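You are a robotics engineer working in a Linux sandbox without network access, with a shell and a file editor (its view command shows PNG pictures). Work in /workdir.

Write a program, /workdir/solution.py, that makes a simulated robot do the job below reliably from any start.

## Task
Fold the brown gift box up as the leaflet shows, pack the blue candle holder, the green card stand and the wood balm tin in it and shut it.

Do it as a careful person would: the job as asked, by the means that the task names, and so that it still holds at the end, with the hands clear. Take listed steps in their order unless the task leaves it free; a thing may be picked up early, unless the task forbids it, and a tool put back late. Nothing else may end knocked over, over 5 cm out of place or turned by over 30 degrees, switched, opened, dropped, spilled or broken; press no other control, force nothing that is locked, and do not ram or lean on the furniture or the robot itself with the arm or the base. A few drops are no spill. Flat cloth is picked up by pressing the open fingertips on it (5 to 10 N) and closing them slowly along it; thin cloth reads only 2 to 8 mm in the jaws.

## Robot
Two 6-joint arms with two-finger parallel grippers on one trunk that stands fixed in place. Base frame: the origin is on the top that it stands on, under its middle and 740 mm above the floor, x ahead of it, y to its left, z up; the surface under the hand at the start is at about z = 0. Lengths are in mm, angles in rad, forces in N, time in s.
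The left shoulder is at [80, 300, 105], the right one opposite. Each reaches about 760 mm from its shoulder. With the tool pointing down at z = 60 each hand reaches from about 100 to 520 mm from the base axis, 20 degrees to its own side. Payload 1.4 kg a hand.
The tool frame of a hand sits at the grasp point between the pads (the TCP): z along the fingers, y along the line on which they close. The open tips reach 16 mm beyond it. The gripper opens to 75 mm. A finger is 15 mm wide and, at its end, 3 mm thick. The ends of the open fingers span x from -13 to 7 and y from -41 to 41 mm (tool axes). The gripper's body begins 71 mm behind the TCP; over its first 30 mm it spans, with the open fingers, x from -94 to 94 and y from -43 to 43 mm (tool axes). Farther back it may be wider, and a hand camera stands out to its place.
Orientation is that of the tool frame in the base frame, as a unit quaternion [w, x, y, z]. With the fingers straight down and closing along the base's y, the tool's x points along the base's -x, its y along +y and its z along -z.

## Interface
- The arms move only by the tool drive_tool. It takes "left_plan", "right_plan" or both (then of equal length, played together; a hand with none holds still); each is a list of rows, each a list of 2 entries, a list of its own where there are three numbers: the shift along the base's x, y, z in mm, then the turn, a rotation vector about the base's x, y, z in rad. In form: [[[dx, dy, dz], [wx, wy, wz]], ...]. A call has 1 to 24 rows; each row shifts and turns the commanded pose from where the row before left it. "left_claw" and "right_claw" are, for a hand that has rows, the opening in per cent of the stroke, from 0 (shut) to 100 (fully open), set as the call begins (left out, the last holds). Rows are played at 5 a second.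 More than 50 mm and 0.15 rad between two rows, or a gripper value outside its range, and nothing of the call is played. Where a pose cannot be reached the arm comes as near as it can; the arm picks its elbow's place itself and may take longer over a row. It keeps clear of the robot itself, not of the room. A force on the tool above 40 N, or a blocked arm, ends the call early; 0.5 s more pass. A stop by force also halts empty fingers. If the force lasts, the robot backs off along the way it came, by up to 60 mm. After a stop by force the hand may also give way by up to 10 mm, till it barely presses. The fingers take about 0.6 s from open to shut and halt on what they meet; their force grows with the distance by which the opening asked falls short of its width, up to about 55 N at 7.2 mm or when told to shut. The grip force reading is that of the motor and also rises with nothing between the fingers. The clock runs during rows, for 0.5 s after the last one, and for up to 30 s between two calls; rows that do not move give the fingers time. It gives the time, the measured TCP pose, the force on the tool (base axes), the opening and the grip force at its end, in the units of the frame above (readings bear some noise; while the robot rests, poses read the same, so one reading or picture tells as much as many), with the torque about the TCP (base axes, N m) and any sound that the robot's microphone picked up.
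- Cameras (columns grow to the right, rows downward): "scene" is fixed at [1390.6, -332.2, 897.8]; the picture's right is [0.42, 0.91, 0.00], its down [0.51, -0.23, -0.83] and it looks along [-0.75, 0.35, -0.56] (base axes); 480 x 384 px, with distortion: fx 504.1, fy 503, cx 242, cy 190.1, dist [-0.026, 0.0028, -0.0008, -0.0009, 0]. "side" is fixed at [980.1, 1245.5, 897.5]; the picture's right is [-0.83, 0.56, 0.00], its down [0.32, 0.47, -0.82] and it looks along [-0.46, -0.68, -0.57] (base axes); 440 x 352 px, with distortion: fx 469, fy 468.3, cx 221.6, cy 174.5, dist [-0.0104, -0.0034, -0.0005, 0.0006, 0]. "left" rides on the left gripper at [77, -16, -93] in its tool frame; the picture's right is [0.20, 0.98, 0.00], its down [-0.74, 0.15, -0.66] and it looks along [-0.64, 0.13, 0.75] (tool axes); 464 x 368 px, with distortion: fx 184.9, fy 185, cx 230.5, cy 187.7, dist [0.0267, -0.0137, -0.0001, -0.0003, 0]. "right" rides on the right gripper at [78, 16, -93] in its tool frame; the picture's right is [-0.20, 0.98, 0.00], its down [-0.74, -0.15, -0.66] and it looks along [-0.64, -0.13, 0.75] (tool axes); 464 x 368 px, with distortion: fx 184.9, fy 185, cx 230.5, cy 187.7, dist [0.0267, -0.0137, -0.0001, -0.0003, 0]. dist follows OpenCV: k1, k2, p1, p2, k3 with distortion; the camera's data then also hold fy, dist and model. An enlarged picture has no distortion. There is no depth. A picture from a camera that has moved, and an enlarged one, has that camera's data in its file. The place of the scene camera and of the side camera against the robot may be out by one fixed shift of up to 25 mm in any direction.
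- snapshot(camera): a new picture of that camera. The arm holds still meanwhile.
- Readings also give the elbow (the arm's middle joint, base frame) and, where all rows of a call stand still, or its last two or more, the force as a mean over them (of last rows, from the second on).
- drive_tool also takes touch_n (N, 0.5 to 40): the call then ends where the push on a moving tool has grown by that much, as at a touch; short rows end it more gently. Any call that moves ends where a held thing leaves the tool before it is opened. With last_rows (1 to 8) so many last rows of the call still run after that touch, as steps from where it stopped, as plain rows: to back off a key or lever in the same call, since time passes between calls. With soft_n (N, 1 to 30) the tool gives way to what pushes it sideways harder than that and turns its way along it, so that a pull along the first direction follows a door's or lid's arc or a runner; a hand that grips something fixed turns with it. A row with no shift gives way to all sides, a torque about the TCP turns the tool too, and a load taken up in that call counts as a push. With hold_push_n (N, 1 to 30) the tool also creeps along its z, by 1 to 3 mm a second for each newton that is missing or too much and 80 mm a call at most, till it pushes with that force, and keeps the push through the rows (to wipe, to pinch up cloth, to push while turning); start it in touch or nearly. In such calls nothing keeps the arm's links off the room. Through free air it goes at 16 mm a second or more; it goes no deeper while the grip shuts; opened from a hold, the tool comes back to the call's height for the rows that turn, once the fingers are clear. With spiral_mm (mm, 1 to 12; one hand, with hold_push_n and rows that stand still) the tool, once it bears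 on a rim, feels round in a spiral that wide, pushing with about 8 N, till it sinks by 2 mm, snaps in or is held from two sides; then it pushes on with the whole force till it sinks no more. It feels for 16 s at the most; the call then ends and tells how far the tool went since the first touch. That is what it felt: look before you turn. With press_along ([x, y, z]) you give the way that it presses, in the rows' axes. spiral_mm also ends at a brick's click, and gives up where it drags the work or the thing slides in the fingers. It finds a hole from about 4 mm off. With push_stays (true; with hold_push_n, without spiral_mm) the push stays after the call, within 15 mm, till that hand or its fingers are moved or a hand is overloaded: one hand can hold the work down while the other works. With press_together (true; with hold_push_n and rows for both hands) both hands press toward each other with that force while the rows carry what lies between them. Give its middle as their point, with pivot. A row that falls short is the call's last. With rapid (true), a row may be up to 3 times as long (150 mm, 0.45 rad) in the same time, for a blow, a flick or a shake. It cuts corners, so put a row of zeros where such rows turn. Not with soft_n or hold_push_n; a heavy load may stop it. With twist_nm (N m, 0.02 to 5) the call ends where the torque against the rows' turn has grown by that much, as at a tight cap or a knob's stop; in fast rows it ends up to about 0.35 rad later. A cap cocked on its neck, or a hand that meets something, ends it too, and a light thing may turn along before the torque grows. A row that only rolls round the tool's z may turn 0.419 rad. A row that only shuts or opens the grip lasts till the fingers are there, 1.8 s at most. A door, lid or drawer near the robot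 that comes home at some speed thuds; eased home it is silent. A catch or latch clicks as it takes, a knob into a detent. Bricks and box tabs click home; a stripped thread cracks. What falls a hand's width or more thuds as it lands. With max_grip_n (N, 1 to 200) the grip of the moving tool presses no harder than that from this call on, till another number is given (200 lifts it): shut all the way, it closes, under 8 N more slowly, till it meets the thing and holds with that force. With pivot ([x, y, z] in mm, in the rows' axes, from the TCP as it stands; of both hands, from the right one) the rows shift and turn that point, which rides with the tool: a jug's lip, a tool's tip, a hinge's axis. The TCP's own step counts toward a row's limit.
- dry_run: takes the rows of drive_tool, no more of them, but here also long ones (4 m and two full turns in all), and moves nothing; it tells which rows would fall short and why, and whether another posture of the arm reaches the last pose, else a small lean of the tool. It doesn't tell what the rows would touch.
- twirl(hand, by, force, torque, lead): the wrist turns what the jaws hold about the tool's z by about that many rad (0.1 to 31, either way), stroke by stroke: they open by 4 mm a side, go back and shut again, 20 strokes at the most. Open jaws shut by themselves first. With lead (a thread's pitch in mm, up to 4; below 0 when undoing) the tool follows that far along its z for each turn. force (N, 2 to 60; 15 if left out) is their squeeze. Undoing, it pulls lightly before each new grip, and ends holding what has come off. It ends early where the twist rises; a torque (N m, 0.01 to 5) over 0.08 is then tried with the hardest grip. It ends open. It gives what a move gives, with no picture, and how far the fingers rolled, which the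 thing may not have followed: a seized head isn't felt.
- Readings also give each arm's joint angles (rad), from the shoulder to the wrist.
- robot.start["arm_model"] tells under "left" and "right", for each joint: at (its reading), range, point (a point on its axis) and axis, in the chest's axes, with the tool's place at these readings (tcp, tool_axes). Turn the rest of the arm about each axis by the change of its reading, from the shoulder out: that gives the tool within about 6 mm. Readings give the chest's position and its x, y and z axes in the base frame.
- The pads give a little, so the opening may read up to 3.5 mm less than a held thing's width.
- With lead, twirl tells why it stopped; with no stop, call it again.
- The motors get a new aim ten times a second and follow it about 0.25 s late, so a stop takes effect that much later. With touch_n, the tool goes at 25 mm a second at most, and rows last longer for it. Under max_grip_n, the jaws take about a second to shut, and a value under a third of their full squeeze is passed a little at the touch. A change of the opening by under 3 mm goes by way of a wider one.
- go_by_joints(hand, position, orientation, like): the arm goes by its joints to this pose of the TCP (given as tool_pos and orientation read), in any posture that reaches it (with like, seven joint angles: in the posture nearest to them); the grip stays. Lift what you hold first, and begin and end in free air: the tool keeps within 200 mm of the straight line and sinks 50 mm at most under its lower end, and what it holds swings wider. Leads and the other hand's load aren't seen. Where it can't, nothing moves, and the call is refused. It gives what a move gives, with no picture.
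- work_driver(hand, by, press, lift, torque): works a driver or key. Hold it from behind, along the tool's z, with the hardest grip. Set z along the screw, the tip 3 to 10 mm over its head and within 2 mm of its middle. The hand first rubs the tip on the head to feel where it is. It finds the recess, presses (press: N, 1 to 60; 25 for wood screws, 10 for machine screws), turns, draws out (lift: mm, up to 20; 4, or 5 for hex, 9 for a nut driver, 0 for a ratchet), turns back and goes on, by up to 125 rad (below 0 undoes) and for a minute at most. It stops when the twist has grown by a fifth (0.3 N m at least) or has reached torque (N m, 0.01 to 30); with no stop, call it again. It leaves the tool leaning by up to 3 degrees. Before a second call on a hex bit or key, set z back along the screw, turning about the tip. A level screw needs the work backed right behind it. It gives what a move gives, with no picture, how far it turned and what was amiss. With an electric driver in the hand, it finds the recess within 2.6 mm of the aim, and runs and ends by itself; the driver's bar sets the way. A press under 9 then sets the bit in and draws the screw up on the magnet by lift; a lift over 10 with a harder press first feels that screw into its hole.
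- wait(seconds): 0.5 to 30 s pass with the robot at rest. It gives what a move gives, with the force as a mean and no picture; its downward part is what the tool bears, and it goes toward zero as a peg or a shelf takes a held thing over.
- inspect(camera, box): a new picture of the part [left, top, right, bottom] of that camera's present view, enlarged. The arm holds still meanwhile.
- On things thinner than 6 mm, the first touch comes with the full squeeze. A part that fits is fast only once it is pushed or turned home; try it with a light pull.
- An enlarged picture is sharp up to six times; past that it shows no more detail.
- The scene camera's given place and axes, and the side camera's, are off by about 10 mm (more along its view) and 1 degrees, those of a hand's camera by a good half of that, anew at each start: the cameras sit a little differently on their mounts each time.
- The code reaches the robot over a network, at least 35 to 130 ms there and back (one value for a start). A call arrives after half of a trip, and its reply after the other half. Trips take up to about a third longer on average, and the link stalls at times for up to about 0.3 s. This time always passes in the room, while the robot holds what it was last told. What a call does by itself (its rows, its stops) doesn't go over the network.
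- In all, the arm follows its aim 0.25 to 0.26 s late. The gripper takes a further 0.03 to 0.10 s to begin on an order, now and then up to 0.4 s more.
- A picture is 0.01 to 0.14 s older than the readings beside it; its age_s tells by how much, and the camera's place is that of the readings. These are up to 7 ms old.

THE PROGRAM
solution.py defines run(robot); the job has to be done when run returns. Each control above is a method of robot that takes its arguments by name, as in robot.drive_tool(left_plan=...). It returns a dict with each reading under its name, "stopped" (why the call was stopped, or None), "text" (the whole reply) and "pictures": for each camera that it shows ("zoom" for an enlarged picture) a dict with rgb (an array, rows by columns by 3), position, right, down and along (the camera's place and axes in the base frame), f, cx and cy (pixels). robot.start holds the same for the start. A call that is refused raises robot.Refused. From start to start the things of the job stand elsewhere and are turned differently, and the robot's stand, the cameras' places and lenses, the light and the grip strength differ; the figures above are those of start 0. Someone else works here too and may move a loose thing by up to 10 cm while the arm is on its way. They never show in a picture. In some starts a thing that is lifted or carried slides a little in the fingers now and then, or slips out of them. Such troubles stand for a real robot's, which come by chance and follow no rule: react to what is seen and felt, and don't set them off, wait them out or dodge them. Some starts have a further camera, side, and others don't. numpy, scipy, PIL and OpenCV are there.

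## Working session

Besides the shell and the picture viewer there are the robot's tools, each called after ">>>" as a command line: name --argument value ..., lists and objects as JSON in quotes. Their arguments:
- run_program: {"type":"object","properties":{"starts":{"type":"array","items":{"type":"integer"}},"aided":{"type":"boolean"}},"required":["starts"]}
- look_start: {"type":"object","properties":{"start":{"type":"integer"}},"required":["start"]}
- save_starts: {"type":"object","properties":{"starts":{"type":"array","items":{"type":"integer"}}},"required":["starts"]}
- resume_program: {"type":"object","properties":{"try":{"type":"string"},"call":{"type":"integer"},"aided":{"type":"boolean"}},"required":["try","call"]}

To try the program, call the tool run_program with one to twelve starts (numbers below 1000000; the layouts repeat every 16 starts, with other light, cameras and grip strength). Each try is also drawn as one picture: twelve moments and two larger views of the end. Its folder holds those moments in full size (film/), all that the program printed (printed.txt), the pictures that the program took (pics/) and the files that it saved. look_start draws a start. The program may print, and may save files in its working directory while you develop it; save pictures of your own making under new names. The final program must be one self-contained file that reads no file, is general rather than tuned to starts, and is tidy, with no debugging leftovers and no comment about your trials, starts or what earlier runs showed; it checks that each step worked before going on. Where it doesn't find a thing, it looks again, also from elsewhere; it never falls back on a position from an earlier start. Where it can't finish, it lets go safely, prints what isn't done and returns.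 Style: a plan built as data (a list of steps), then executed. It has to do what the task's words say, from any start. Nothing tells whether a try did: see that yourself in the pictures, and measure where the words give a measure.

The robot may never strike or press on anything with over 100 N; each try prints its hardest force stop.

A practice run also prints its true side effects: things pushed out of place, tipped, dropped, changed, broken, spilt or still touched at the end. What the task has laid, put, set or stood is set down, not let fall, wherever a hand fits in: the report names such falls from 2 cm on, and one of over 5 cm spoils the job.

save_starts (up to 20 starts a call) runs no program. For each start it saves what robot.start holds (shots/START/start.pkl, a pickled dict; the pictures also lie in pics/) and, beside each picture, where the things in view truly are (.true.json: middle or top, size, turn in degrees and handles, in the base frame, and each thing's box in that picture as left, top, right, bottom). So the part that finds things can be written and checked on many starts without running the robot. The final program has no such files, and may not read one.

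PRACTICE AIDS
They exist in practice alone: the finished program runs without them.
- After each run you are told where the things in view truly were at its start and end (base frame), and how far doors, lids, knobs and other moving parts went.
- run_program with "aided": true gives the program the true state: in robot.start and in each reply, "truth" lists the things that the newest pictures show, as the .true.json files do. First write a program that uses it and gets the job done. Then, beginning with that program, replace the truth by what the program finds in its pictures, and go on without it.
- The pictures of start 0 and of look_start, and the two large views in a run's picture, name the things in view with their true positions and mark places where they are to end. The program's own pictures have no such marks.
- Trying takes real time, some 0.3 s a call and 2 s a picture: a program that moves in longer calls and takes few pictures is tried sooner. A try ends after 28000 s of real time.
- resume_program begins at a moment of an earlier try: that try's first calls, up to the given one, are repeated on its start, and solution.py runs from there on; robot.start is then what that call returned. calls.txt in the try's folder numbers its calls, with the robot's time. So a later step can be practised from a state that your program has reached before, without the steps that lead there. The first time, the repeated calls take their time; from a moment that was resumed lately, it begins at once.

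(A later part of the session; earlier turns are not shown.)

>>> run_program --starts '[5,3,8,12]' --aided true

```text
start 5: the program ran to its end; ended at 418 s after 256 calls; force stops 1, the hardest at 43 N; side effects: carton inner is still touched; picture: runs/063_start5/film.png
truly, at the start (base frame, mm): brown gift box middle [338.0, 247.0, 2.0], turned 113.0 degrees; blue candle holder middle [324.0, -17.0, 14.0], turned 84.0 degrees; brown gift box inside top [336.0, 246.0, 3.0], turned 113.0 degrees; green card stand middle [409.0, -26.0, 14.0], turned 84.0 degrees; wood balm tin middle [494.0, -34.0, 14.0], turned 84.0 degrees; folded green t-shirt middle [455.0, -245.0, 31.0], turned 91.0 degrees; brown gift box front wall middle [436.0, 288.0, 2.0], turned to -0.0 degrees (shut 90.0, open 0.0); folded green t-shirt middle [445.0, -249.0, 10.0], turned 89.0 degrees; brown gift box wall top middle [462.0, 299.0, 2.0], turned to -0.0 degrees (shut 90.0, open 0.0); brown gift box inner wall middle [487.0, 309.0, 2.0], turned to 0.0 degrees (shut 90.0, open 0.0); brown gift box right front ear middle [394.0, 391.0, 2.0], turned to -0.0 degrees (shut 90.0, open 0.0); brown gift box right side middle [295.0, 349.0, 2.0], turned to 0.0 degrees (shut 90.0, open 0.0); brown gift box left front ear middle [480.0, 186.0, 2.0], turned to -0.0 degrees (shut 90.0, open 0.0); brown gift box left side middle [381.0, 144.0, 2.0], turned to 0.0 degrees (shut 90.0, open 0.0); blue t-shirt middle [208.0, -283.0, 31.0], its own corners (two of the hem, then the upper outer ends) [[285.0, -276.0, 1.0], [213.0, -286.0, 1.0], [157.0, -182.0, 1.0], [262.0, -358.0, 1.0]], the middle of its top edge [123.0, -259.0, 5.0], 20% lying open; brown gift box back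 wall middle [240.0, 205.0, 2.0], turned to -0.0 degrees (shut 90.0, open 0.0)
truly, at the end (base frame, mm): brown gift box middle [411.0, 298.0, 2.0], turned -22.0 degrees; blue candle holder middle [324.0, -17.0, 14.0], turned 84.0 degrees; brown gift box inside top [412.0, 300.0, 3.0], turned -22.0 degrees; green card stand middle [409.0, -26.0, 14.0], turned 84.0 degrees; wood balm tin middle [494.0, -34.0, 14.0], turned 84.0 degrees; brown gift box inner wall middle [350.0, 149.0, 2.0], turned to 0.2 degrees (shut 90.0, open 0.0); brown gift box wall top middle [360.0, 175.0, 2.0], turned to -0.2 degrees (shut 90.0, open 0.0); brown gift box right back ear middle [537.0, 360.0, 25.0], turned to -7.8 degrees (shut 90.0, open 0.0); brown gift box front wall middle [371.0, 200.0, 2.0], turned to -0.0 degrees (shut 90.0, open 0.0); brown gift box left front ear middle [285.0, 235.0, 25.0], turned to -5.7 degrees (shut 90.0, open 0.0); brown gift box right side middle [494.0, 264.0, 26.0], turned to 83.5 degrees (shut 90.0, open 0.0); brown gift box right lid wing middle [585.0, 454.0, 2.0], turned to 0.0 degrees (shut 90.0, open 0.0); brown gift box back wall middle [452.0, 397.0, 2.0], turned to 0.0 degrees (shut 90.0, open 0.0); brown gift box right front ear middle [456.0, 164.0, 25.0], turned to -7.8 degrees (shut 90.0, open 0.0); brown gift box lid middle [490.0, 490.0, 2.0], turned to -0.0 degrees (shut 90.0, open 0.0); brown gift box left side middle [328.0, 333.0, 26.0], turned to 82.1 degrees (shut 90.0, open 0.0)
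truly, parts that move: brown gift box front wall turns from 90 (shut) to 0 (open) degrees: -0 at the start, -0.1 to 0.3 on the way, -0 at the end; brown gift box wall top turns from 90 (shut) to 0 (open) degrees: -0 at the start, -0.2 to -0 on the way, -0.2 at the end; brown gift box inner wall turns from 90 (shut) to 0 (open) degrees: 0 at the start, 0 to 0.2 on the way, 0.2 at the end; brown gift box right front ear turns from 90 (shut) to 0 (open) degrees: -0 at the start, -20.5 to 0.2 on the way, -7.8 at the end; brown gift box right side turns from 90 (shut) to 0 (open) degrees: 0 at the start, 0 to 147 on the way, 83.5 at the end; brown gift box left front ear turns from 90 (shut) to 0 (open) degrees: -0 at the start, -15.4 to -0 on the way, -5.7 at the end; brown gift box left side turns from 90 (shut) to 0 (open) degrees: 0 at the start, 0 to 145.6 on the way, 82.1 at the end; brown gift box back wall turns from 90 (shut) to 0 (open) degrees: -0 at the start, -0.1 to 0.2 on the way, 0 at the end

start 3: the program ran to its end; ended at 818 s after 475 calls; force stops 2, the hardest at 42 N; side effects: tee red was pushed out of place; picture: runs/063_start3/film.png
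truly, at the start (base frame, mm): brown gift box middle [282.0, 260.0, 2.0], turned 96.0 degrees; blue candle holder middle [315.0, -10.0, 14.0], turned 86.0 degrees; brown gift box inside top [280.0, 260.0, 3.0], turned 96.0 degrees; green card stand middle [399.0, -16.0, 14.0], turned 86.0 degrees; wood balm tin middle [484.0, -22.0, 14.0], turned 86.0 degrees; folded green t-shirt middle [455.0, -245.0, 31.0], turned 91.0 degrees; brown gift box front wall middle [388.0, 270.0, 2.0], turned to -0.0 degrees (shut 90.0, open 0.0); brown gift box wall top middle [416.0, 273.0, 2.0], turned to 0.0 degrees (shut 90.0, open 0.0); folded green t-shirt middle [445.0, -249.0, 10.0], turned 89.0 degrees; brown gift box inner wall middle [443.0, 276.0, 2.0], turned to 0.0 degrees (shut 90.0, open 0.0); brown gift box right front ear middle [378.0, 381.0, 2.0], turned to 0.0 degrees (shut 90.0, open 0.0); brown gift box left front ear middle [400.0, 160.0, 2.0], turned to 0.0 degrees (shut 90.0, open 0.0); brown gift box right side middle [271.0, 371.0, 2.0], turned to -0.0 degrees (shut 90.0, open 0.0); blue t-shirt middle [208.0, -283.0, 31.0], its own corners (two of the hem, then the upper outer ends) [[285.0, -276.0, 1.0], [213.0, -286.0, 1.0], [157.0, -182.0, 1.0], [262.0, -358.0, 1.0]], the middle of its top edge [123.0, -259.0, 5.0], 20% lying open; brown gift box left side middle [293.0, 149.0, 2.0], turned to 0.0 degrees (shut 90.0, open 0.0); brown gift box back wall middle [176.0, 249.0, 2.0], turned to 0.1 degrees (shut 90.0, open 0.0)
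truly, at the end (base frame, mm): brown gift box middle [388.0, 307.0, 2.0], turned -19.0 degrees; blue candle holder middle [315.0, -10.0, 14.0], turned 86.0 degrees; brown gift box inside top [389.0, 308.0, 3.0], turned -19.0 degrees; green card stand middle [399.0, -16.0, 14.0], turned 86.0 degrees; wood balm tin middle [484.0, -22.0, 14.0], turned 86.0 degrees; brown gift box inner wall middle [344.0, 180.0, 61.0], turned to 0.9 degrees (shut 90.0, open 0.0); brown gift box wall top middle [349.0, 195.0, 39.0], turned to 8.7 degrees (shut 90.0, open 0.0); brown gift box left front ear middle [297.0, 256.0, 35.0], turned to 89.4 degrees (shut 90.0, open 0.0); brown gift box front wall middle [355.0, 213.0, 19.0], turned to 45.0 degrees (shut 90.0, open 0.0); brown gift box right front ear middle [423.0, 210.0, 33.0], turned to 87.4 degrees (shut 90.0, open 0.0); blue t-shirt middle [208.0, -283.0, 31.0], its own corners (two of the hem, then the upper outer ends) [[285.0, -276.0, 1.0], [213.0, -286.0, 1.0], [157.0, -182.0, 1.0], [262.0, -358.0, 1.0]], the middle of its top edge [123.0, -259.0, 5.0], 20% lying open; folded green t-shirt middle [455.0, -245.0, 31.0], turned 91.0 degrees; brown gift box left side middle [298.0, 339.0, 24.0], turned to 68.1 degrees (shut 90.0, open 0.0); folded green t-shirt middle [445.0, -249.0, 10.0], turned 89.0 degrees; brown gift box right side middle [476.0, 276.0, 25.0], turned to 74.8 degrees (shut 90.0, open 0.0); brown gift box left back ear middle [348.0, 404.0, 35.0], turned to 89.0 degrees (shut 90.0, open 0.0)
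truly, parts that move: brown gift box front wall turns from 90 (shut) to 0 (open) degrees: -0 at the start, -0.2 to 103.4 on the way, 45 at the end; brown gift box wall top turns from 90 (shut) to 0 (open) degrees: 0 at the start, -0.3 to 23.6 on the way, 8.7 at the end; brown gift box inner wall turns from 90 (shut) to 0 (open) degrees: 0 at the start, 0 to 11.2 on the way, 0.9 at the end; brown gift box right front ear turns from 90 (shut) to 0 (open) degrees: 0 at the start, -19.8 to 172 on the way, 87.4 at the end; brown gift box left front ear turns from 90 (shut) to 0 (open) degrees: 0 at the start, -15.6 to 172 on the way, 89.4 at the end; brown gift box right side turns from 90 (shut) to 0 (open) degrees: -0 at the start, -0 to 146.9 on the way, 74.8 at the end; brown gift box left side turns from 90 (shut) to 0 (open) degrees: 0 at the start, 0 to 144.5 on the way, 68.1 at the end; brown gift box back wall turns from 90 (shut) to 0 (open) degrees: 0.1 at the start, -5.7 to 1.1 on the way, 0.5 at the end

start 8: the program ran to its end; ended at 806 s after 464 calls; force stops 2, the hardest at 40 N; side effects: none; picture: runs/063_start8/film.png
truly, at the start (base frame, mm): brown gift box middle [462.0, 274.0, 2.0], turned 111.0 degrees; blue candle holder middle [200.0, 2.0, 14.0], turned 77.0 degrees; brown gift box inside top [461.0, 273.0, 3.0], turned 111.0 degrees; green card stand middle [283.0, -18.0, 14.0], turned 77.0 degrees; wood balm tin middle [366.0, -38.0, 14.0], turned 77.0 degrees; folded green t-shirt middle [455.0, -245.0, 31.0], turned 91.0 degrees; folded green t-shirt middle [445.0, -249.0, 10.0], turned 89.0 degrees; brown gift box back wall middle [363.0, 236.0, 2.0], turned to -0.0 degrees (shut 90.0, open 0.0);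 brown gift box right side middle [422.0, 378.0, 2.0], turned to 0.0 degrees (shut 90.0, open 0.0); brown gift box right back ear middle [324.0, 340.0, 2.0], turned to 0.0 degrees (shut 90.0, open 0.0); brown gift box front wall middle [561.0, 312.0, 2.0], turned to -0.0 degrees (shut 90.0, open 0.0); brown gift box lid middle [269.0, 199.0, 2.0], turned to 0.0 degrees (shut 90.0, open 0.0); brown gift box left side middle [502.0, 170.0, 2.0], turned to 0.0 degrees (shut 90.0, open 0.0); brown gift box left back ear middle [403.0, 132.0, 2.0], turned to 0.0 degrees (shut 90.0, open 0.0); brown gift box right lid wing middle [229.0, 292.0, 2.0], turned to 0.0 degrees (shut 90.0, open 0.0); brown gift box right front ear middle [522.0, 416.0, 2.0], turned to -0.0 degrees (shut 90.0, open 0.0)
truly, at the end (base frame, mm): brown gift box middle [332.0, 339.0, 2.0], turned -10.0 degrees; blue candle holder middle [200.0, 1.0, 14.0], turned 77.0 degrees; brown gift box inside top [333.0, 340.0, 3.0], turned -10.0 degrees; green card stand middle [283.0, -19.0, 14.0], turned 77.0 degrees; wood balm tin middle [366.0, -38.0, 14.0], turned 77.0 degrees; brown gift box inner wall middle [322.0, 276.0, 52.0], turned to 45.0 degrees (shut 90.0, open 0.0); brown gift box wall top middle [317.0, 250.0, 52.0], turned to 62.9 degrees (shut 90.0, open 0.0); brown gift box front wall middle [318.0, 253.0, 26.0], turned to 77.4 degrees (shut 90.0, open 0.0); brown gift box left front ear middle [261.0, 270.0, 28.0], turned to 88.7 degrees (shut 90.0, open 0.0); brown gift box right front ear middle [378.0, 251.0, 28.0], turned to 88.7 degrees (shut 90.0, open 0.0); brown gift box left side middle [245.0, 353.0, 26.0], turned to 85.8 degrees (shut 90.0, open 0.0); blue t-shirt middle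 [208.0, -283.0, 31.0], its own corners (two of the hem, then the upper outer ends) [[285.0, -276.0, 1.0], [213.0, -286.0, 1.0], [157.0, -182.0, 1.0], [262.0, -358.0, 1.0]], the middle of its top edge [123.0, -259.0, 5.0], 20% lying open; folded green t-shirt middle [455.0, -245.0, 31.0], turned 91.0 degrees; brown gift box right side middle [419.0, 324.0, 26.0], turned to 85.8 degrees (shut 90.0, open 0.0); folded green t-shirt middle [445.0, -249.0, 10.0], turned 89.0 degrees; brown gift box left back ear middle [285.0, 426.0, 28.0], turned to 89.3 degrees (shut 90.0, open 0.0)
truly, parts that move: brown gift box back wall turns from 90 (shut) to 0 (open) degrees: -0 at the start, -5.8 to 1.1 on the way, 1.1 at the end; brown gift box right side turns from 90 (shut) to 0 (open) degrees: 0 at the start, 0 to 147.5 on the way, 85.8 at the end; brown gift box right back ear turns from 90 (shut) to 0 (open) degrees: 0 at the start, -21.7 to 172 on the way, 88.7 at the end; brown gift box front wall turns from 90 (shut) to 0 (open) degrees: -0 at the start, -0.1 to 125.8 on the way, 77.4 at the end; brown gift box lid turns from 90 (shut) to 0 (open) degrees: 0 at the start, -0.2 to 4.1 on the way, -0 at the end; brown gift box left side turns from 90 (shut) to 0 (open) degrees: 0 at the start, 0 to 146.3 on the way, 85.8 at the end; brown gift box left back ear turns from 90 (shut) to 0 (open) degrees: 0 at the start, -18.2 to 172 on the way, 89.3 at the end; brown gift box right lid wing turns from 90 (shut) to 0 (open) degrees: 0 at the start, 0 to 0.2 on the way, 0.2 at the end

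start 12: the program ran to its end; ended at 706 s after 424 calls; force stops 0; side effects: none; picture: runs/063_start12/film.png
truly, at the start (base frame, mm): brown gift box middle [295.0, 246.0, 2.0], turned 110.0 degrees; blue candle holder middle [317.0, -15.0, 14.0], turned 85.0 degrees; brown gift box inside top [293.0, 246.0, 3.0], turned 110.0 degrees; green card stand middle [401.0, -22.0, 14.0], turned 85.0 degrees; wood balm tin middle [486.0, -29.0, 14.0], turned 85.0 degrees; folded green t-shirt middle [455.0, -245.0, 31.0], turned 91.0 degrees; brown gift box front wall middle [394.0, 283.0, 2.0], turned to -0.0 degrees (shut 90.0, open 0.0); brown gift box wall top middle [421.0, 293.0, 2.0], turned to 0.0 degrees (shut 90.0, open 0.0); brown gift box inner wall middle [446.0, 303.0, 2.0], turned to 0.0 degrees (shut 90.0, open 0.0); folded green t-shirt middle [445.0, -249.0, 10.0], turned 89.0 degrees; brown gift box right front ear middle [357.0, 388.0, 2.0], turned to -0.0 degrees (shut 90.0, open 0.0); brown gift box left front ear middle [434.0, 180.0, 2.0], turned to -0.0 degrees (shut 90.0, open 0.0); brown gift box right side middle [256.0, 351.0, 2.0], turned to -0.0 degrees (shut 90.0, open 0.0); brown gift box left side middle [333.0, 142.0, 2.0], turned to -0.0 degrees (shut 90.0, open 0.0); blue t-shirt middle [208.0, -283.0, 31.0], its own corners (two of the hem, then the upper outer ends) [[285.0, -276.0, 1.0], [213.0, -286.0, 1.0], [157.0, -182.0, 1.0], [262.0, -358.0, 1.0]], the middle of its top edge [123.0, -259.0, 5.0], 20% lying open; brown gift box back wall middle [195.0, 209.0, 2.0], turned to -0.0 degrees (shut 90.0, open 0.0)
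truly, at the end (base frame, mm): brown gift box middle [435.0, 371.0, 2.0], turned -46.0 degrees; blue candle holder middle [317.0, -15.0, 14.0], turned 85.0 degrees; brown gift box inside top [436.0, 372.0, 3.0], turned -46.0 degrees; green card stand middle [401.0, -22.0, 14.0], turned 85.0 degrees; wood balm tin middle [486.0, -29.0, 14.0], turned 85.0 degrees; brown gift box inner wall middle [326.0, 267.0, 42.0], turned to 2.9 degrees (shut 90.0, open 0.0); brown gift box wall top middle [342.0, 282.0, 25.0], turned to 9.4 degrees (shut 90.0, open 0.0); grey order tray middle [401.0, -22.0, 6.0], turned 85.0 degrees; brown gift box right front ear middle [424.0, 269.0, 33.0], turned to 90.7 degrees (shut 90.0, open 0.0); brown gift box front wall middle [360.0, 299.0, 12.0], turned to 26.0 degrees (shut 90.0, open 0.0); brown gift box left front ear middle [332.0, 365.0, 34.0], turned to 89.1 degrees (shut 90.0, open 0.0); brown gift box right side middle [500.0, 303.0, 25.0], turned to 73.5 degrees (shut 90.0, open 0.0); brown gift box left side middle [370.0, 439.0, 25.0], turned to 70.7 degrees (shut 90.0, open 0.0); brown gift box left back ear middle [445.0, 475.0, 34.0], turned to 88.9 degrees (shut 90.0, open 0.0); brown gift box right back ear middle [554.0, 383.0, 31.0], turned to 52.7 degrees (shut 90.0, open 0.0); brown gift box back wall middle [512.0, 444.0, 2.0], turned to -0.2 degrees (shut 90.0, open 0.0)
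truly, parts that move: brown gift box front wall turns from 90 (shut) to 0 (open) degrees: -0 at the start, -0 to 99 on the way, 26 at the end; brown gift box wall top turns from 90 (shut) to 0 (open) degrees: 0 at the start, -0.4 to 26.9 on the way, 9.4 at the end; brown gift box inner wall turns from 90 (shut) to 0 (open) degrees: 0 at the start, 0 to 14.3 on the way, 2.9 at the end; brown gift box right front ear turns from 90 (shut) to 0 (open) degrees: -0 at the start, -20 to 172 on the way, 90.7 at the end; brown gift box left front ear turns from 90 (shut) to 0 (open) degrees: -0 at the start, -14 to 172 on the way, 89.1 at the end; brown gift box right side turns from 90 (shut) to 0 (open) degrees: -0 at the start, -0 to 146.9 on the way, 73.5 at the end; brown gift box left side turns from 90 (shut) to 0 (open) degrees: -0 at the start, -0 to 144.7 on the way, 70.7 at the end; brown gift box back wall turns from 90 (shut) to 0 (open) degrees: -0 at the start, -4.9 to 0.9 on the way, -0.2 at the end
```

```bash
cd /workdir; ./o
```

```text
== runs/063_start12
shares 91 93 97 99 99 100 99 99 78 100 95 99 90 91 91 89 88 95 96 96 100 100 98 95
gauge [-6.   1.2  0.5]
0 find the blank n80 t104 c10 | 295 246 20 
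1 crease the first side n95 t129 c0 | 293 249 21 s-=6
1 crease the first side n110 t154 c0 | 291 252 22 s-=25
1 crease the first side n125 t178 c0 | 289 252 22 s-=72
2 turn the front to the  n141 t208 c0 | 378 326 -103 
3 crease the second side n156 t230 c0 | 377 326 -103 s+=6
3 crease the second side n171 t256 c0 | 373 327 -103 s+=23
3 crease the second side n186 t280 c0 | 372 327 -103 s+=41
3 crease the second side n201 t306 c0 | 371 326 -103 s+=72
4 stand the first side u n214 t334 c0 | 372 326 -103 s-=79
4 stand the first side u n224 t356 c0 | 372 326 -103 be-=-4 fe-=-4 s-=82
5 stand the second side  n234 t373 c0 | 371 327 -102 be+=-5 fe+=-4 s+=80
5 stand the second side  n244 t393 c0 | 370 328 -102 be+=-7 fe+=-7 s+=83
6 turn the second back e n255 t417 c0 | 338 312 -96 be+=19
6 turn the second back e n266 t440 c0 | 347 302 -101 be+=53 s+=82
7 turn the second front  n277 t465 c0 | 335 309 -96 fe+=91 s+=69
8 turn the first back ea n288 t488 c0 | 333 310 -95 be-=90 s-=70
9 turn the first front e n303 t522 c0 | 332 307 -95 fe-=90 s-=68
  > roll the front wall over the ears: the left hand missed the rolled wall
10 roll the front wall ov n360 t607 c1 | 369 339 -112 front=43 inner=4 s+=83 s-=70 top=9
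  > roll the front wall over the ears: the left hand missed the rolled wall
10 roll the front wall ov n416 t694 c1 | 435 371 -136 front=26 s+=74
  !! 417 roll_front:931 reach_under_front:909 right hand : row 18 (row 18: the arm would meet the other arm; s
  > roll the front wall over the ears: right hand out of reach
  !! 424 let_go:859 unpin:854 right hand : row 4 (row 4: the arm would meet the other arm; sho
10 roll the front wall ov n424 t706 c0 | 435 371 -136 
r/dev/sol.py", line 909, in reach_under_front ile "/workdir/dev/sol.py", line 627, in swing File "/workdir/dev/sol.py", line 589, in play e "/workdir/dev/harness.py", line 111, in run  "/wor
real 620 cpu 16
== runs/063_start3
shares 92 92 96 95 99 100 99 97 79 94 91 96 86 89 82 81 82 90 91 94 99 100 99 90
gauge [-5.1  0.3 -0.1]
0 find the blank n80 t108 c8 | 282 260 6 
1 crease the first side n95 t135 c0 | 280 263 6 s-=15
  !! 103 crease:781 stopped in row 1 (left hand): the force on the tool passed its limit at 40 N (the readings are from after the 
  > crease the first side: stopped in row 1 (left hand): the force on the tool passed its limit at 40 N (the readings are fr
1 crease the first side n117 t168 c0 | 280 263 6 s-=34
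1 crease the first side n132 t194 c0 | 279 263 6 s-=72
2 turn the front to the  n148 t225 c0 | 377 318 -102 
3 crease the second side n163 t249 c0 | 365 320 -104 s+=10
3 crease the second side n178 t275 c0 | 363 320 -104 s+=27
3 crease the second side n193 t302 c0 | 366 318 -104 s+=74
4 stand the first side u n206 t331 c0 | 366 318 -104 be-=-4 fe-=-4 s-=80
  !! 209 press_side:877 stopped in row 18 (left hand): the force on the tool passed its limit at 42 N (the readings are from after the
  > stand the first side up: stopped in row 18 (left hand): the force on the tool passed its limit at 42 N (the readings are
4 stand the first side u n224 t364 c0 | 393 309 -102 s-=82
5 stand the second side  n237 t393 c0 | 392 309 -101 be+=-4 fe+=-4 s+=80
5 stand the second side  n247 t414 c0 | 392 309 -101 be+=-8 fe+=-8 s+=84
6 turn the second back e n258 t438 c0 | 366 299 -97 be+=16
6 turn the second back e n269 t463 c0 | 369 284 -101 be+=50 s+=82
7 turn the second front  n280 t488 c0 | 362 289 -98 fe+=91 s+=69
8 turn the first back ea n291 t513 c0 | 361 289 -98 be-=90 s-=67
9 turn the first front e n306 t548 c0 | 362 287 -99 fe-=90
  > roll the front wall over the ears: the left hand missed the rolled wall
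10 roll the front wall ov n363 t638 c1 | 376 300 -104 front=54 fe+=86 top=6
  > roll the front wall over the ears: the left hand missed the rolled wall
10 roll the front wall ov n419 t729 c1 | 377 304 -107 front=48 fe+=88 s-=70 top=8
  > roll the front wall over the ears: the left hand missed the rolled wall
10 roll the front wall ov n475 t818 c1 | 388 307 -109 front=45 s+=75
LEFT UNDONE roll the front wall over the ears
real 1087 cpu 15
== runs/063_start5
shares 92 98 96 93 94 100 92 98 90 93 85 98 93 93 98 93 95 93 98 98 100 100 96 96
gauge [-2.9 -0.7 -0.4]
0 find the blank n80 t105 c10 | 338 247 23 
1 crease the first side n95 t130 c0 | 336 250 24 s-=15
1 crease the first side n110 t155 c0 | 335 252 24 s-=34
1 crease the first side n125 t180 c0 | 333 249 24 s-=72
2 turn the front to the  n141 t209 c0 | 380 323 -103 
3 crease the second side n156 t232 c0 | 382 323 -104 s+=5
3 crease the second side n171 t257 c0 | 378 324 -104 s+=24
3 crease the second side n186 t283 c0 | 376 324 -104 s+=42
3 crease the second side n201 t309 c0 | 374 324 -104 s+=72
  !! 207 press_side:877 stopped in row 18 (left hand): the force on the tool passed its limit at 43 N (the readings are from after the
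  > stand the first side up: stopped in row 18 (left hand): the force on the tool passed its limit at 43 N (the readings are
4 stand the first side u n222 t348 c0 | 411 298 -112 s-=78
4 stand the first side u n235 t375 c0 | 412 298 -113 be-=-6 fe-=-6 s-=82
5 stand the second side  n245 t393 c0 | 411 298 -112 be+=-5 fe+=-5 s+=80
5 stand the second side  n255 t415 c0 | 411 298 -112 be+=-8 fe+=-8 s+=84
  > turn the second back ear in: the left hand does not reach there
6 turn the second back e n256 t418 c0 | 411 298 -112 
 "/workdir/dev/sol.py", line 899, in turn_ear File "/workdir/dev/sol.py", line 620, in move ile "/workdir/dev/sol.py", line 614, in route ile "/workdir/dev/sol.py", line 218, in order e "/wo
real 338 cpu 14
== runs/063_start8
shares 88 79 85 94 91 78 94 97 89 90 73 96 99 86 99 81 88 90 83 80 81 86 90 90
gauge [-3.9  6.4  0.8]
0 find the blank n80 t107 c8 | 462 274 21 
1 crease the first side n95 t134 c0 | 462 276 21 s-=12
1 crease the first side n110 t160 c0 | 461 277 21 s-=32
1 crease the first side n125 t188 c0 | 460 277 22 s-=71
2 turn the front to the  n141 t217 c0 | 376 320 -103 
3 crease the second side n156 t240 c0 | 368 322 -103 s+=7
3 crease the second side n171 t267 c0 | 365 322 -103 s+=23
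3 crease the second side n186 t294 c0 | 363 322 -103 s+=44
3 crease the second side n201 t320 c0 | 362 321 -103 s+=71
4 stand the first side u n214 t349 c0 | 362 321 -103 be-=-4 fe-=-4 s-=79
4 stand the first side u n224 t371 c0 | 362 321 -103 be-=-7 fe-=-7 s-=83
5 stand the second side  n234 t389 c0 | 362 322 -103 be+=-6 fe+=-6 s+=80
5 stand the second side  n244 t410 c0 | 361 322 -102 be+=-9 fe+=-8 s+=84
6 turn the second back e n255 t434 c0 | 333 309 -97 be+=19
6 turn the second back e n266 t458 c0 | 334 309 -98 be+=89 s+=70
7 turn the second front  n277 t483 c0 | 333 309 -97 fe+=90
8 turn the first back ea n288 t507 c0 | 333 309 -97 be-=90 s-=66
9 turn the first front e n303 t543 c0 | 334 310 -98 fe-=90
  !! 348 roll_front:963 stopped in row 1 (left hand): the force on the tool passed its limit at 40 N (the readings are from after the 
  > roll the front wall over the ears: stopped in row 1 (left hand): the force on the tool passed its limit at 40 N (the rea
10 roll the front wall ov n362 t634 c1 | 336 331 -98 front=73 fe+=101 fe-=101 s+=65 s-=64 top=65
  !! 399 roll_front:958 stopped in row 2 (left hand): the force on the tool passed its limit at 40 N (the readings are from after the 
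  > roll the front wall over the ears: stopped in row 2 (left hand): the force on the tool passed its limit at 40 N (the rea
10 roll the front wall ov n412 t719 c1 | 335 353 -99 inner=4 s+=82 s-=82
10 roll the front wall ov n464 t806 c1 | 332 339 -100 front=77 fe+=89 fe-=89 inner=45 s+=86 s-=86 top=63
LEFT UNDONE roll the front wall over the ears
real 677 cpu 14
```

```bash
cd /workdir
for s in 5 3 8 12; do stat -c '%y' runs/063_start$s/sol_used.py runs/063_start$s/out.txt | cut -c12-19 | xargs; done
tr() { awk -v a=$2 -v b=$3 '$1>=a && $1<=b && $1!="#" && $3!~/^look/' runs/$1/trace.txt | cut -c1-150; }; tr 063_start8 81 110; echo; tr 063_start8 142 156; echo; tr 063_start8 202 290
```

```text
19:51:25 19:57:03
19:51:25 20:09:32
19:51:25 20:02:42
19:51:24 20:01:44
81 110 crease:772 L -1 -1 1 F 4 -4 1 o61 | 462 274 21 
82 112 crease:773 L -1 -0 1 F 2 -1 1 o61 | 462 274 21 
83 113 crease:774 settle:641 L -1 1 1 F -4 2 -0 o61 | 462 274 21 
84 116 crease:775 L -1 1 -5 F 1 -1 25 o61 | 462 274 21 
85 117 crease:776 L -0 -0 -5 F -1 -1 24 o53 | 463 273 21 
86 120 crease:777 L 1 5 -17 F -1 -2 11 o16 | 463 274 21 s-=13
87 122 crease:780 L -1 15 -13 F 3 5 18 o0 | 464 273 21 
88 123 crease:781 L -0 -4 2 F 0 -0 0 o68 | 462 276 21 
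89 125 crease:782 L -1 0 2 F -4 3 -2 o68 | 462 276 21 
96 137 crease:772 L 1 -1 3 F 3 -0 1 o60 | 462 276 21 
97 139 crease:773 L -1 0 -1 F 4 -3 -0 o60 | 462 276 21 
98 140 crease:774 settle:641 L -1 1 0 F 1 -1 0 o60 | 462 276 21 
99 142 crease:775 L 1 -0 -4 F 2 -2 24 o60 | 462 276 21 
100 144 crease:776 L 1 0 -4 F 1 -2 24 o50 | 462 275 21 
101 147 crease:777 L 1 -1 -6 F 3 -1 17 o44 | 462 276 21 s-=71
102 149 crease:780 L -1 -2 -4 F 3 -0 22 o43 | 462 276 21 s-=36
103 150 crease:781 L -0 -6 2 F 0 0 -0 o67 | 461 277 21 s-=32
104 151 crease:782 L -1 -1 2 F -3 2 -1 o67 | 461 277 21 

142 218 crease:772 L -2 2 4 F 2 -4 -1 o61 | 376 320 -103 
143 220 crease:773 L -2 -1 3 F -1 3 -0 o61 | 376 320 -103 
144 221 crease:774 settle:641 L -2 -0 2 F 1 -1 -1 o61 | 376 320 -103 
145 223 crease:775 L -2 -2 -3 F -1 -3 22 o61 | 376 320 -103 
146 225 crease:776 L -2 1 -4 F -2 4 22 o52 | 377 320 -103 
147 228 crease:777 L -4 -14 -21 F 0 3 8 o8 | 370 321 -103 s+=7
148 230 crease:780 L -1 -24 -14 F -2 -6 20 o0 | 370 321 -103 
149 231 crease:781 L -1 3 3 F -1 1 -2 o68 | 368 322 -103 
150 232 crease:782 L -1 -2 4 F 2 -4 -2 o68 | 368 322 -103 

202 325 press_side:874 pin:847 R 2 1 1 F 3 -0 -1 o0 | 362 321 -103 
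203 327 press_side:874 pin:848 R 2 1 2 F 1 -1 0 o0 | 362 321 -103 
204 330 press_side:874 pin:849 R 4 -1 -6 F 0 1 10 o0 | 362 321 -103 
205 332 press_side:875 L 0 -1 6 F 0 1 2 o0 | 362 321 -103 
206 333 press_side:876 L 1 -2 6 F 0 0 1 o0 | 362 321 -103 
207 337 press_side:877 L 1 -6 3 F 3 -4 34 o0 | 362 321 -103 be-=-13 fe-=-13 s-=145
208 340 press_side:878 L 0 -1 2 F 0 -0 -1 o0 | 362 321 -103 be-=-5 fe-=-4 s-=79
215 354 press_side:875 L -3 -3 4 F 0 0 -1 o0 | 362 321 -103 
216 355 press_side:876 L -2 -2 5 F -0 -1 1 o0 | 362 321 -103 
217 360 press_side:877 L 0 -4 3 F 3 -4 31 o0 | 362 321 -103 be-=-18 fe-=-18 s-=146
218 363 press_side:878 L -1 -0 3 F 0 -1 -0 o0 | 362 321 -103 be-=-7 fe-=-7 s-=83
225 373 press_side:875 L -2 -0 3 F 0 -4 -2 o0 | 362 321 -103 
226 374 press_side:876 L -1 -0 5 F 1 1 2 o0 | 362 321 -103 
227 378 press_side:877 L -0 -4 1 F -1 4 34 o0 | 362 322 -103 be+=-16 fe+=-16 s+=146
228 381 press_side:878 L -1 -0 4 F 1 -3 -1 o0 | 362 322 -103 be+=-6 fe+=-6 s+=80
235 394 press_side:875 L -2 -1 5 F -1 3 1 o0 | 362 322 -103 
236 395 press_side:876 L -2 -3 5 F -0 0 0 o0 | 362 322 -103 
237 399 press_side:877 L 1 -6 0 F -1 2 31 o0 | 361 322 -102 be+=-22 fe+=-22 s+=148
238 402 press_side:878 L -1 -1 5 F 0 -2 -1 o0 | 361 322 -102 be+=-9 fe+=-8 s+=84
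245 412 turn_ear:898 L -0 1 5 F 2 -5 -2 o0 | 361 322 -102 
246 414 turn_ear:899 L -0 -1 4 F -1 2 1 o0 | 361 322 -102 
247 419 turn_ear:900 L -47 -2 1 F -10 6 2 o0 | 358 322 -102 t1 back=-6 be+=37 lid=4 s+=100
248 421 turn_ear:900 L -16 19 12 F -5 3 1 o0 | 349 302 -103 back=-1 be+=24 lid=1 s+=97
249 425 turn_ear:901 L 0 -1 2 F -0 -1 -0 o0 | 333 309 -97 be+=19 s+=84
256 437 turn_ear:898 L -1 -1 7 F 0 0 1 o0 | 333 309 -97 
257 438 turn_ear:899 L -2 -0 5 F 0 -0 1 o0 | 333 309 -97 
258 444 turn_ear:900 L -7 -11 4 F -1 2 1 o0 | 333 309 -98 be+=153 s+=80
259 445 turn_ear:900 L -1 5 7 F -1 -1 -0 o0 | 334 309 -98 be+=172 s+=68
260 449 turn_ear:901 L -0 -1 2 F -1 2 -0 o0 | 334 309 -98 be+=89 s+=70
267 461 turn_ear:898 L -3 0 5 F 0 3 0 o0 | 334 309 -98 
268 462 turn_ear:899 L -2 2 5 F -0 1 1 o0 | 334 309 -98 fe+=-6 s+=66
269 468 turn_ear:900 L 17 -21 4 F 1 1 -1 o0 | 333 309 -97 fe+=129 s+=85
270 470 turn_ear:900 L -1 5 8 F 0 1 2 o0 | 333 309 -97 fe+=172 s+=65
271 474 turn_ear:901 L -1 -0 2 F 0 0 -1 o0 | 333 309 -97 fe+=90 s+=69
278 486 turn_ear:898 L 1 -2 3 F -1 2 1 o0 | 333 309 -97 
279 487 turn_ear:899 L -1 -2 5 F -0 1 1 o0 | 333 309 -97 
280 492 turn_ear:900 L -17 22 5 F -1 -1 -0 o0 | 333 309 -98 be-=133
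281 494 turn_ear:900 L -1 -3 5 F -1 3 2 o0 | 333 309 -97 be-=172 s-=63
282 498 turn_ear:901 L -2 -1 3 F 0 -1 -1 o0 | 333 309 -97 be-=90 s-=66
289 509 turn_ear:897 pin:846 R -1 -1 -1 F -0 -0 -2 o0 | 333 309 -97 
290 510 turn_ear:897 pin:847 R 2 -0 0 F 1 -1 -1 o0 | 333 309 -97 
```

```bash
cd /workdir; cat > t <<'E'
#!/bin/bash
# ./t RUN first last [all]
awk -v a=$2 -v b=$3 -v all=$4 '$1>=a && $1<=b && $1!="#" && (all || $0!~/ look:/)' /workdir/runs/$1/trace.txt | sed 's/ [a-z_]*:/ :/2' | cut -c1-160
E
chmod +x t; ./t 063_start8 413 464; for s in 8 12; do grep ' look:' runs/063_start$s/trace.txt | awk '{for(i=1;i<=NF;i++) if($i=="L") printf "%s:%s ", $1,$(i+3)}'; echo; done
```

```text
413 724 roll_front:931 :909 R 1 1 -1 F -1 -0 0 o0 | 335 353 -99 
414 726 roll_front:931 :910 L -1 -1 -0 F 1 -3 -1 o38 | 335 353 -99 
415 727 roll_front:931 :910 L -0 -1 1 F -0 -0 2 o38 | 335 353 -99 
416 728 roll_front:931 :910 L -0 -2 -0 F -0 3 0 o3 | 334 351 -99 s+=90
417 730 roll_front:931 :910 L -0 -2 -0 F -0 2 0 o2 | 334 352 -99 
418 730 roll_front:931 :910 L 0 -2 -1 F 0 1 -1 o2 | 334 352 -99 
419 731 roll_front:931 :912 L -1 -1 -0 F 0 -2 -2 o2 | 335 353 -99 t3 s+=88
420 734 roll_front:931 :913 R -1 0 1 F 2 -1 0 o0 | 335 353 -99 t3 
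421 735 roll_front:931 :914 L 1 -2 0 F -1 1 -0 o2 | 334 352 -99 t1 
422 736 roll_front:931 :915 L 1 -2 1 F 1 1 0 o2 | 334 352 -99 t1 
423 737 roll_front:931 :915 L 2 -1 -1 F -1 2 0 o34 | 334 352 -99 s+=82
424 738 roll_front:931 :915 L 2 -2 -3 F -0 -1 -2 o34 | 334 352 -99 
431 748 roll_front:933 L -0 -1 1 F 2 -2 -1 o0 | 334 352 -99 
432 750 roll_front:934 L -1 -1 2 F -0 -1 1 o0 | 334 352 -99 
433 752 roll_front:935 L -3 3 -5 F -5 1 27 o0 | 334 352 -99 
434 756 roll_front:936 R -4 -2 4 F 5 0 0 o0 | 334 352 -99 
435 758 roll_front:937 R 5 -3 -12 F 4 0 2 o0 | 334 352 -99 front=81 fe-=103 top=81
436 760 roll_front:941 L -0 0 -2 F 1 -0 -2 o0 | 334 352 -99 
437 763 roll_front:942 L 1 -2 0 F 1 -2 -1 o75 | 334 352 -99 
438 764 roll_front:943 L 1 -1 1 F -1 0 1 o75 | 334 352 -99 
439 766 roll_front:944 L 8 -3 -2 F 2 -1 26 o73 | 334 352 -99 be+=98 be-=99 fe-=101 s+=85 s-=85
440 768 roll_front:945 R 1 -2 -9 F -3 1 0 o0 | 334 352 -99 be+=116 be-=118 front=74 s+=92 s-=91 top=65
441 770 roll_front:946 R 3 -2 -10 F 2 0 6 o0 | 334 353 -99 front=82 inner=10 top=85
442 772 roll_front:947 R -4 -0 3 F 1 -1 9 o0 | 334 353 -99 inner=20 top=81
443 773 roll_front:948 L 1 1 0 F 0 0 -0 o75 | 333 350 -99 be+=90 be-=90 front=85 fe-=103 inner=15 top=90
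444 776 roll_front:951 L -1 -0 0 F 2 -3 -1 o48 | 333 350 -99 
445 777 roll_front:952 L 2 -3 0 F -1 1 -1 o48 | 333 350 -99 
446 778 roll_front:953 L -0 1 2 F 0 3 16 o48 | 333 350 -99 inner=20 top=88
447 779 roll_front:954 L 1 0 5 F 0 4 20 o37 | 333 350 -99 fe-=101 inner=40 top=76
448 781 roll_front:955 R -1 1 0 F -3 1 0 o0 | 333 350 -99 fe+=100 inner=45 top=74
449 782 roll_front:958 L 1 -0 1 F 1 -0 3 o32 | 332 349 -99 front=91 fe+=93 fe-=93 inner=39 s+=90 top=94
450 783 roll_front:958 L 1 -1 0 F 0 -1 5 o28 | 332 350 -99 inner=45 top=97
451 784 roll_front:958 L -0 -1 0 F -0 -2 5 o23 | 332 351 -99 inner=54
452 786 roll_front:958 L -1 -1 2 F 0 2 9 o20 | 332 352 -99 fe+=91 fe-=91 inner=61
453 787 roll_front:959 L -4 -2 3 F 1 0 8 o16 | 332 354 -99 inner=82 s-=89 top=82
454 789 roll_front:960 :634 L -4 -2 3 F 1 -1 7 o15 | 332 354 -99 inner=84
455 790 roll_front:961 L -4 -4 1 F 3 3 26 o15 | 332 354 -99 inner=86 top=80
456 791 roll_front:963 L -2 -0 -7 F 0 0 2 o30 | 332 346 -100 front=88 fe+=90 fe-=90 inner=67 top=85
457 792 roll_front:964 L -2 0 -0 F 0 0 -3 o30 | 332 341 -99 t9 inner=65
458 797 roll_front:965 :854 R 0 -0 -0 F -1 2 2 o75 | 333 341 -99 t9 
75:0 78:1 90:-0 93:1 105:1 108:3 120:3 123:3 136:4 139:3 151:2 154:3 166:3 169:3 181:3 184:3 196:2 199:4 209:3 212:3 219:5 222:4 229:2 232:4 239:2 242:5 250:4 253:5 261:3 264:4 272:5 275:4 283:3 286:4 298:3 301:4 317:4 320:4 357:-1 360:0 375:-1 378:0 407:1 410:-0 425:-1 428:-0 459:-0 462:1 
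75:1 78:-0 90:-0 93:1 105:-1 108:0 120:-0 123:0 136:-1 139:1 151:-0 154:-0 166:0 169:0 181:-1 184:-0 196:-1 199:0 209:0 212:0 219:-1 222:1 229:-1 232:-0 239:-1 242:-1 250:-2 253:0 261:-1 264:-0 272:-1 275:-1 283:-0 286:-1 298:0 301:-0 317:-1 320:0 355:-1 358:0 373:-0 376:-0 411:-1 414:1 
```

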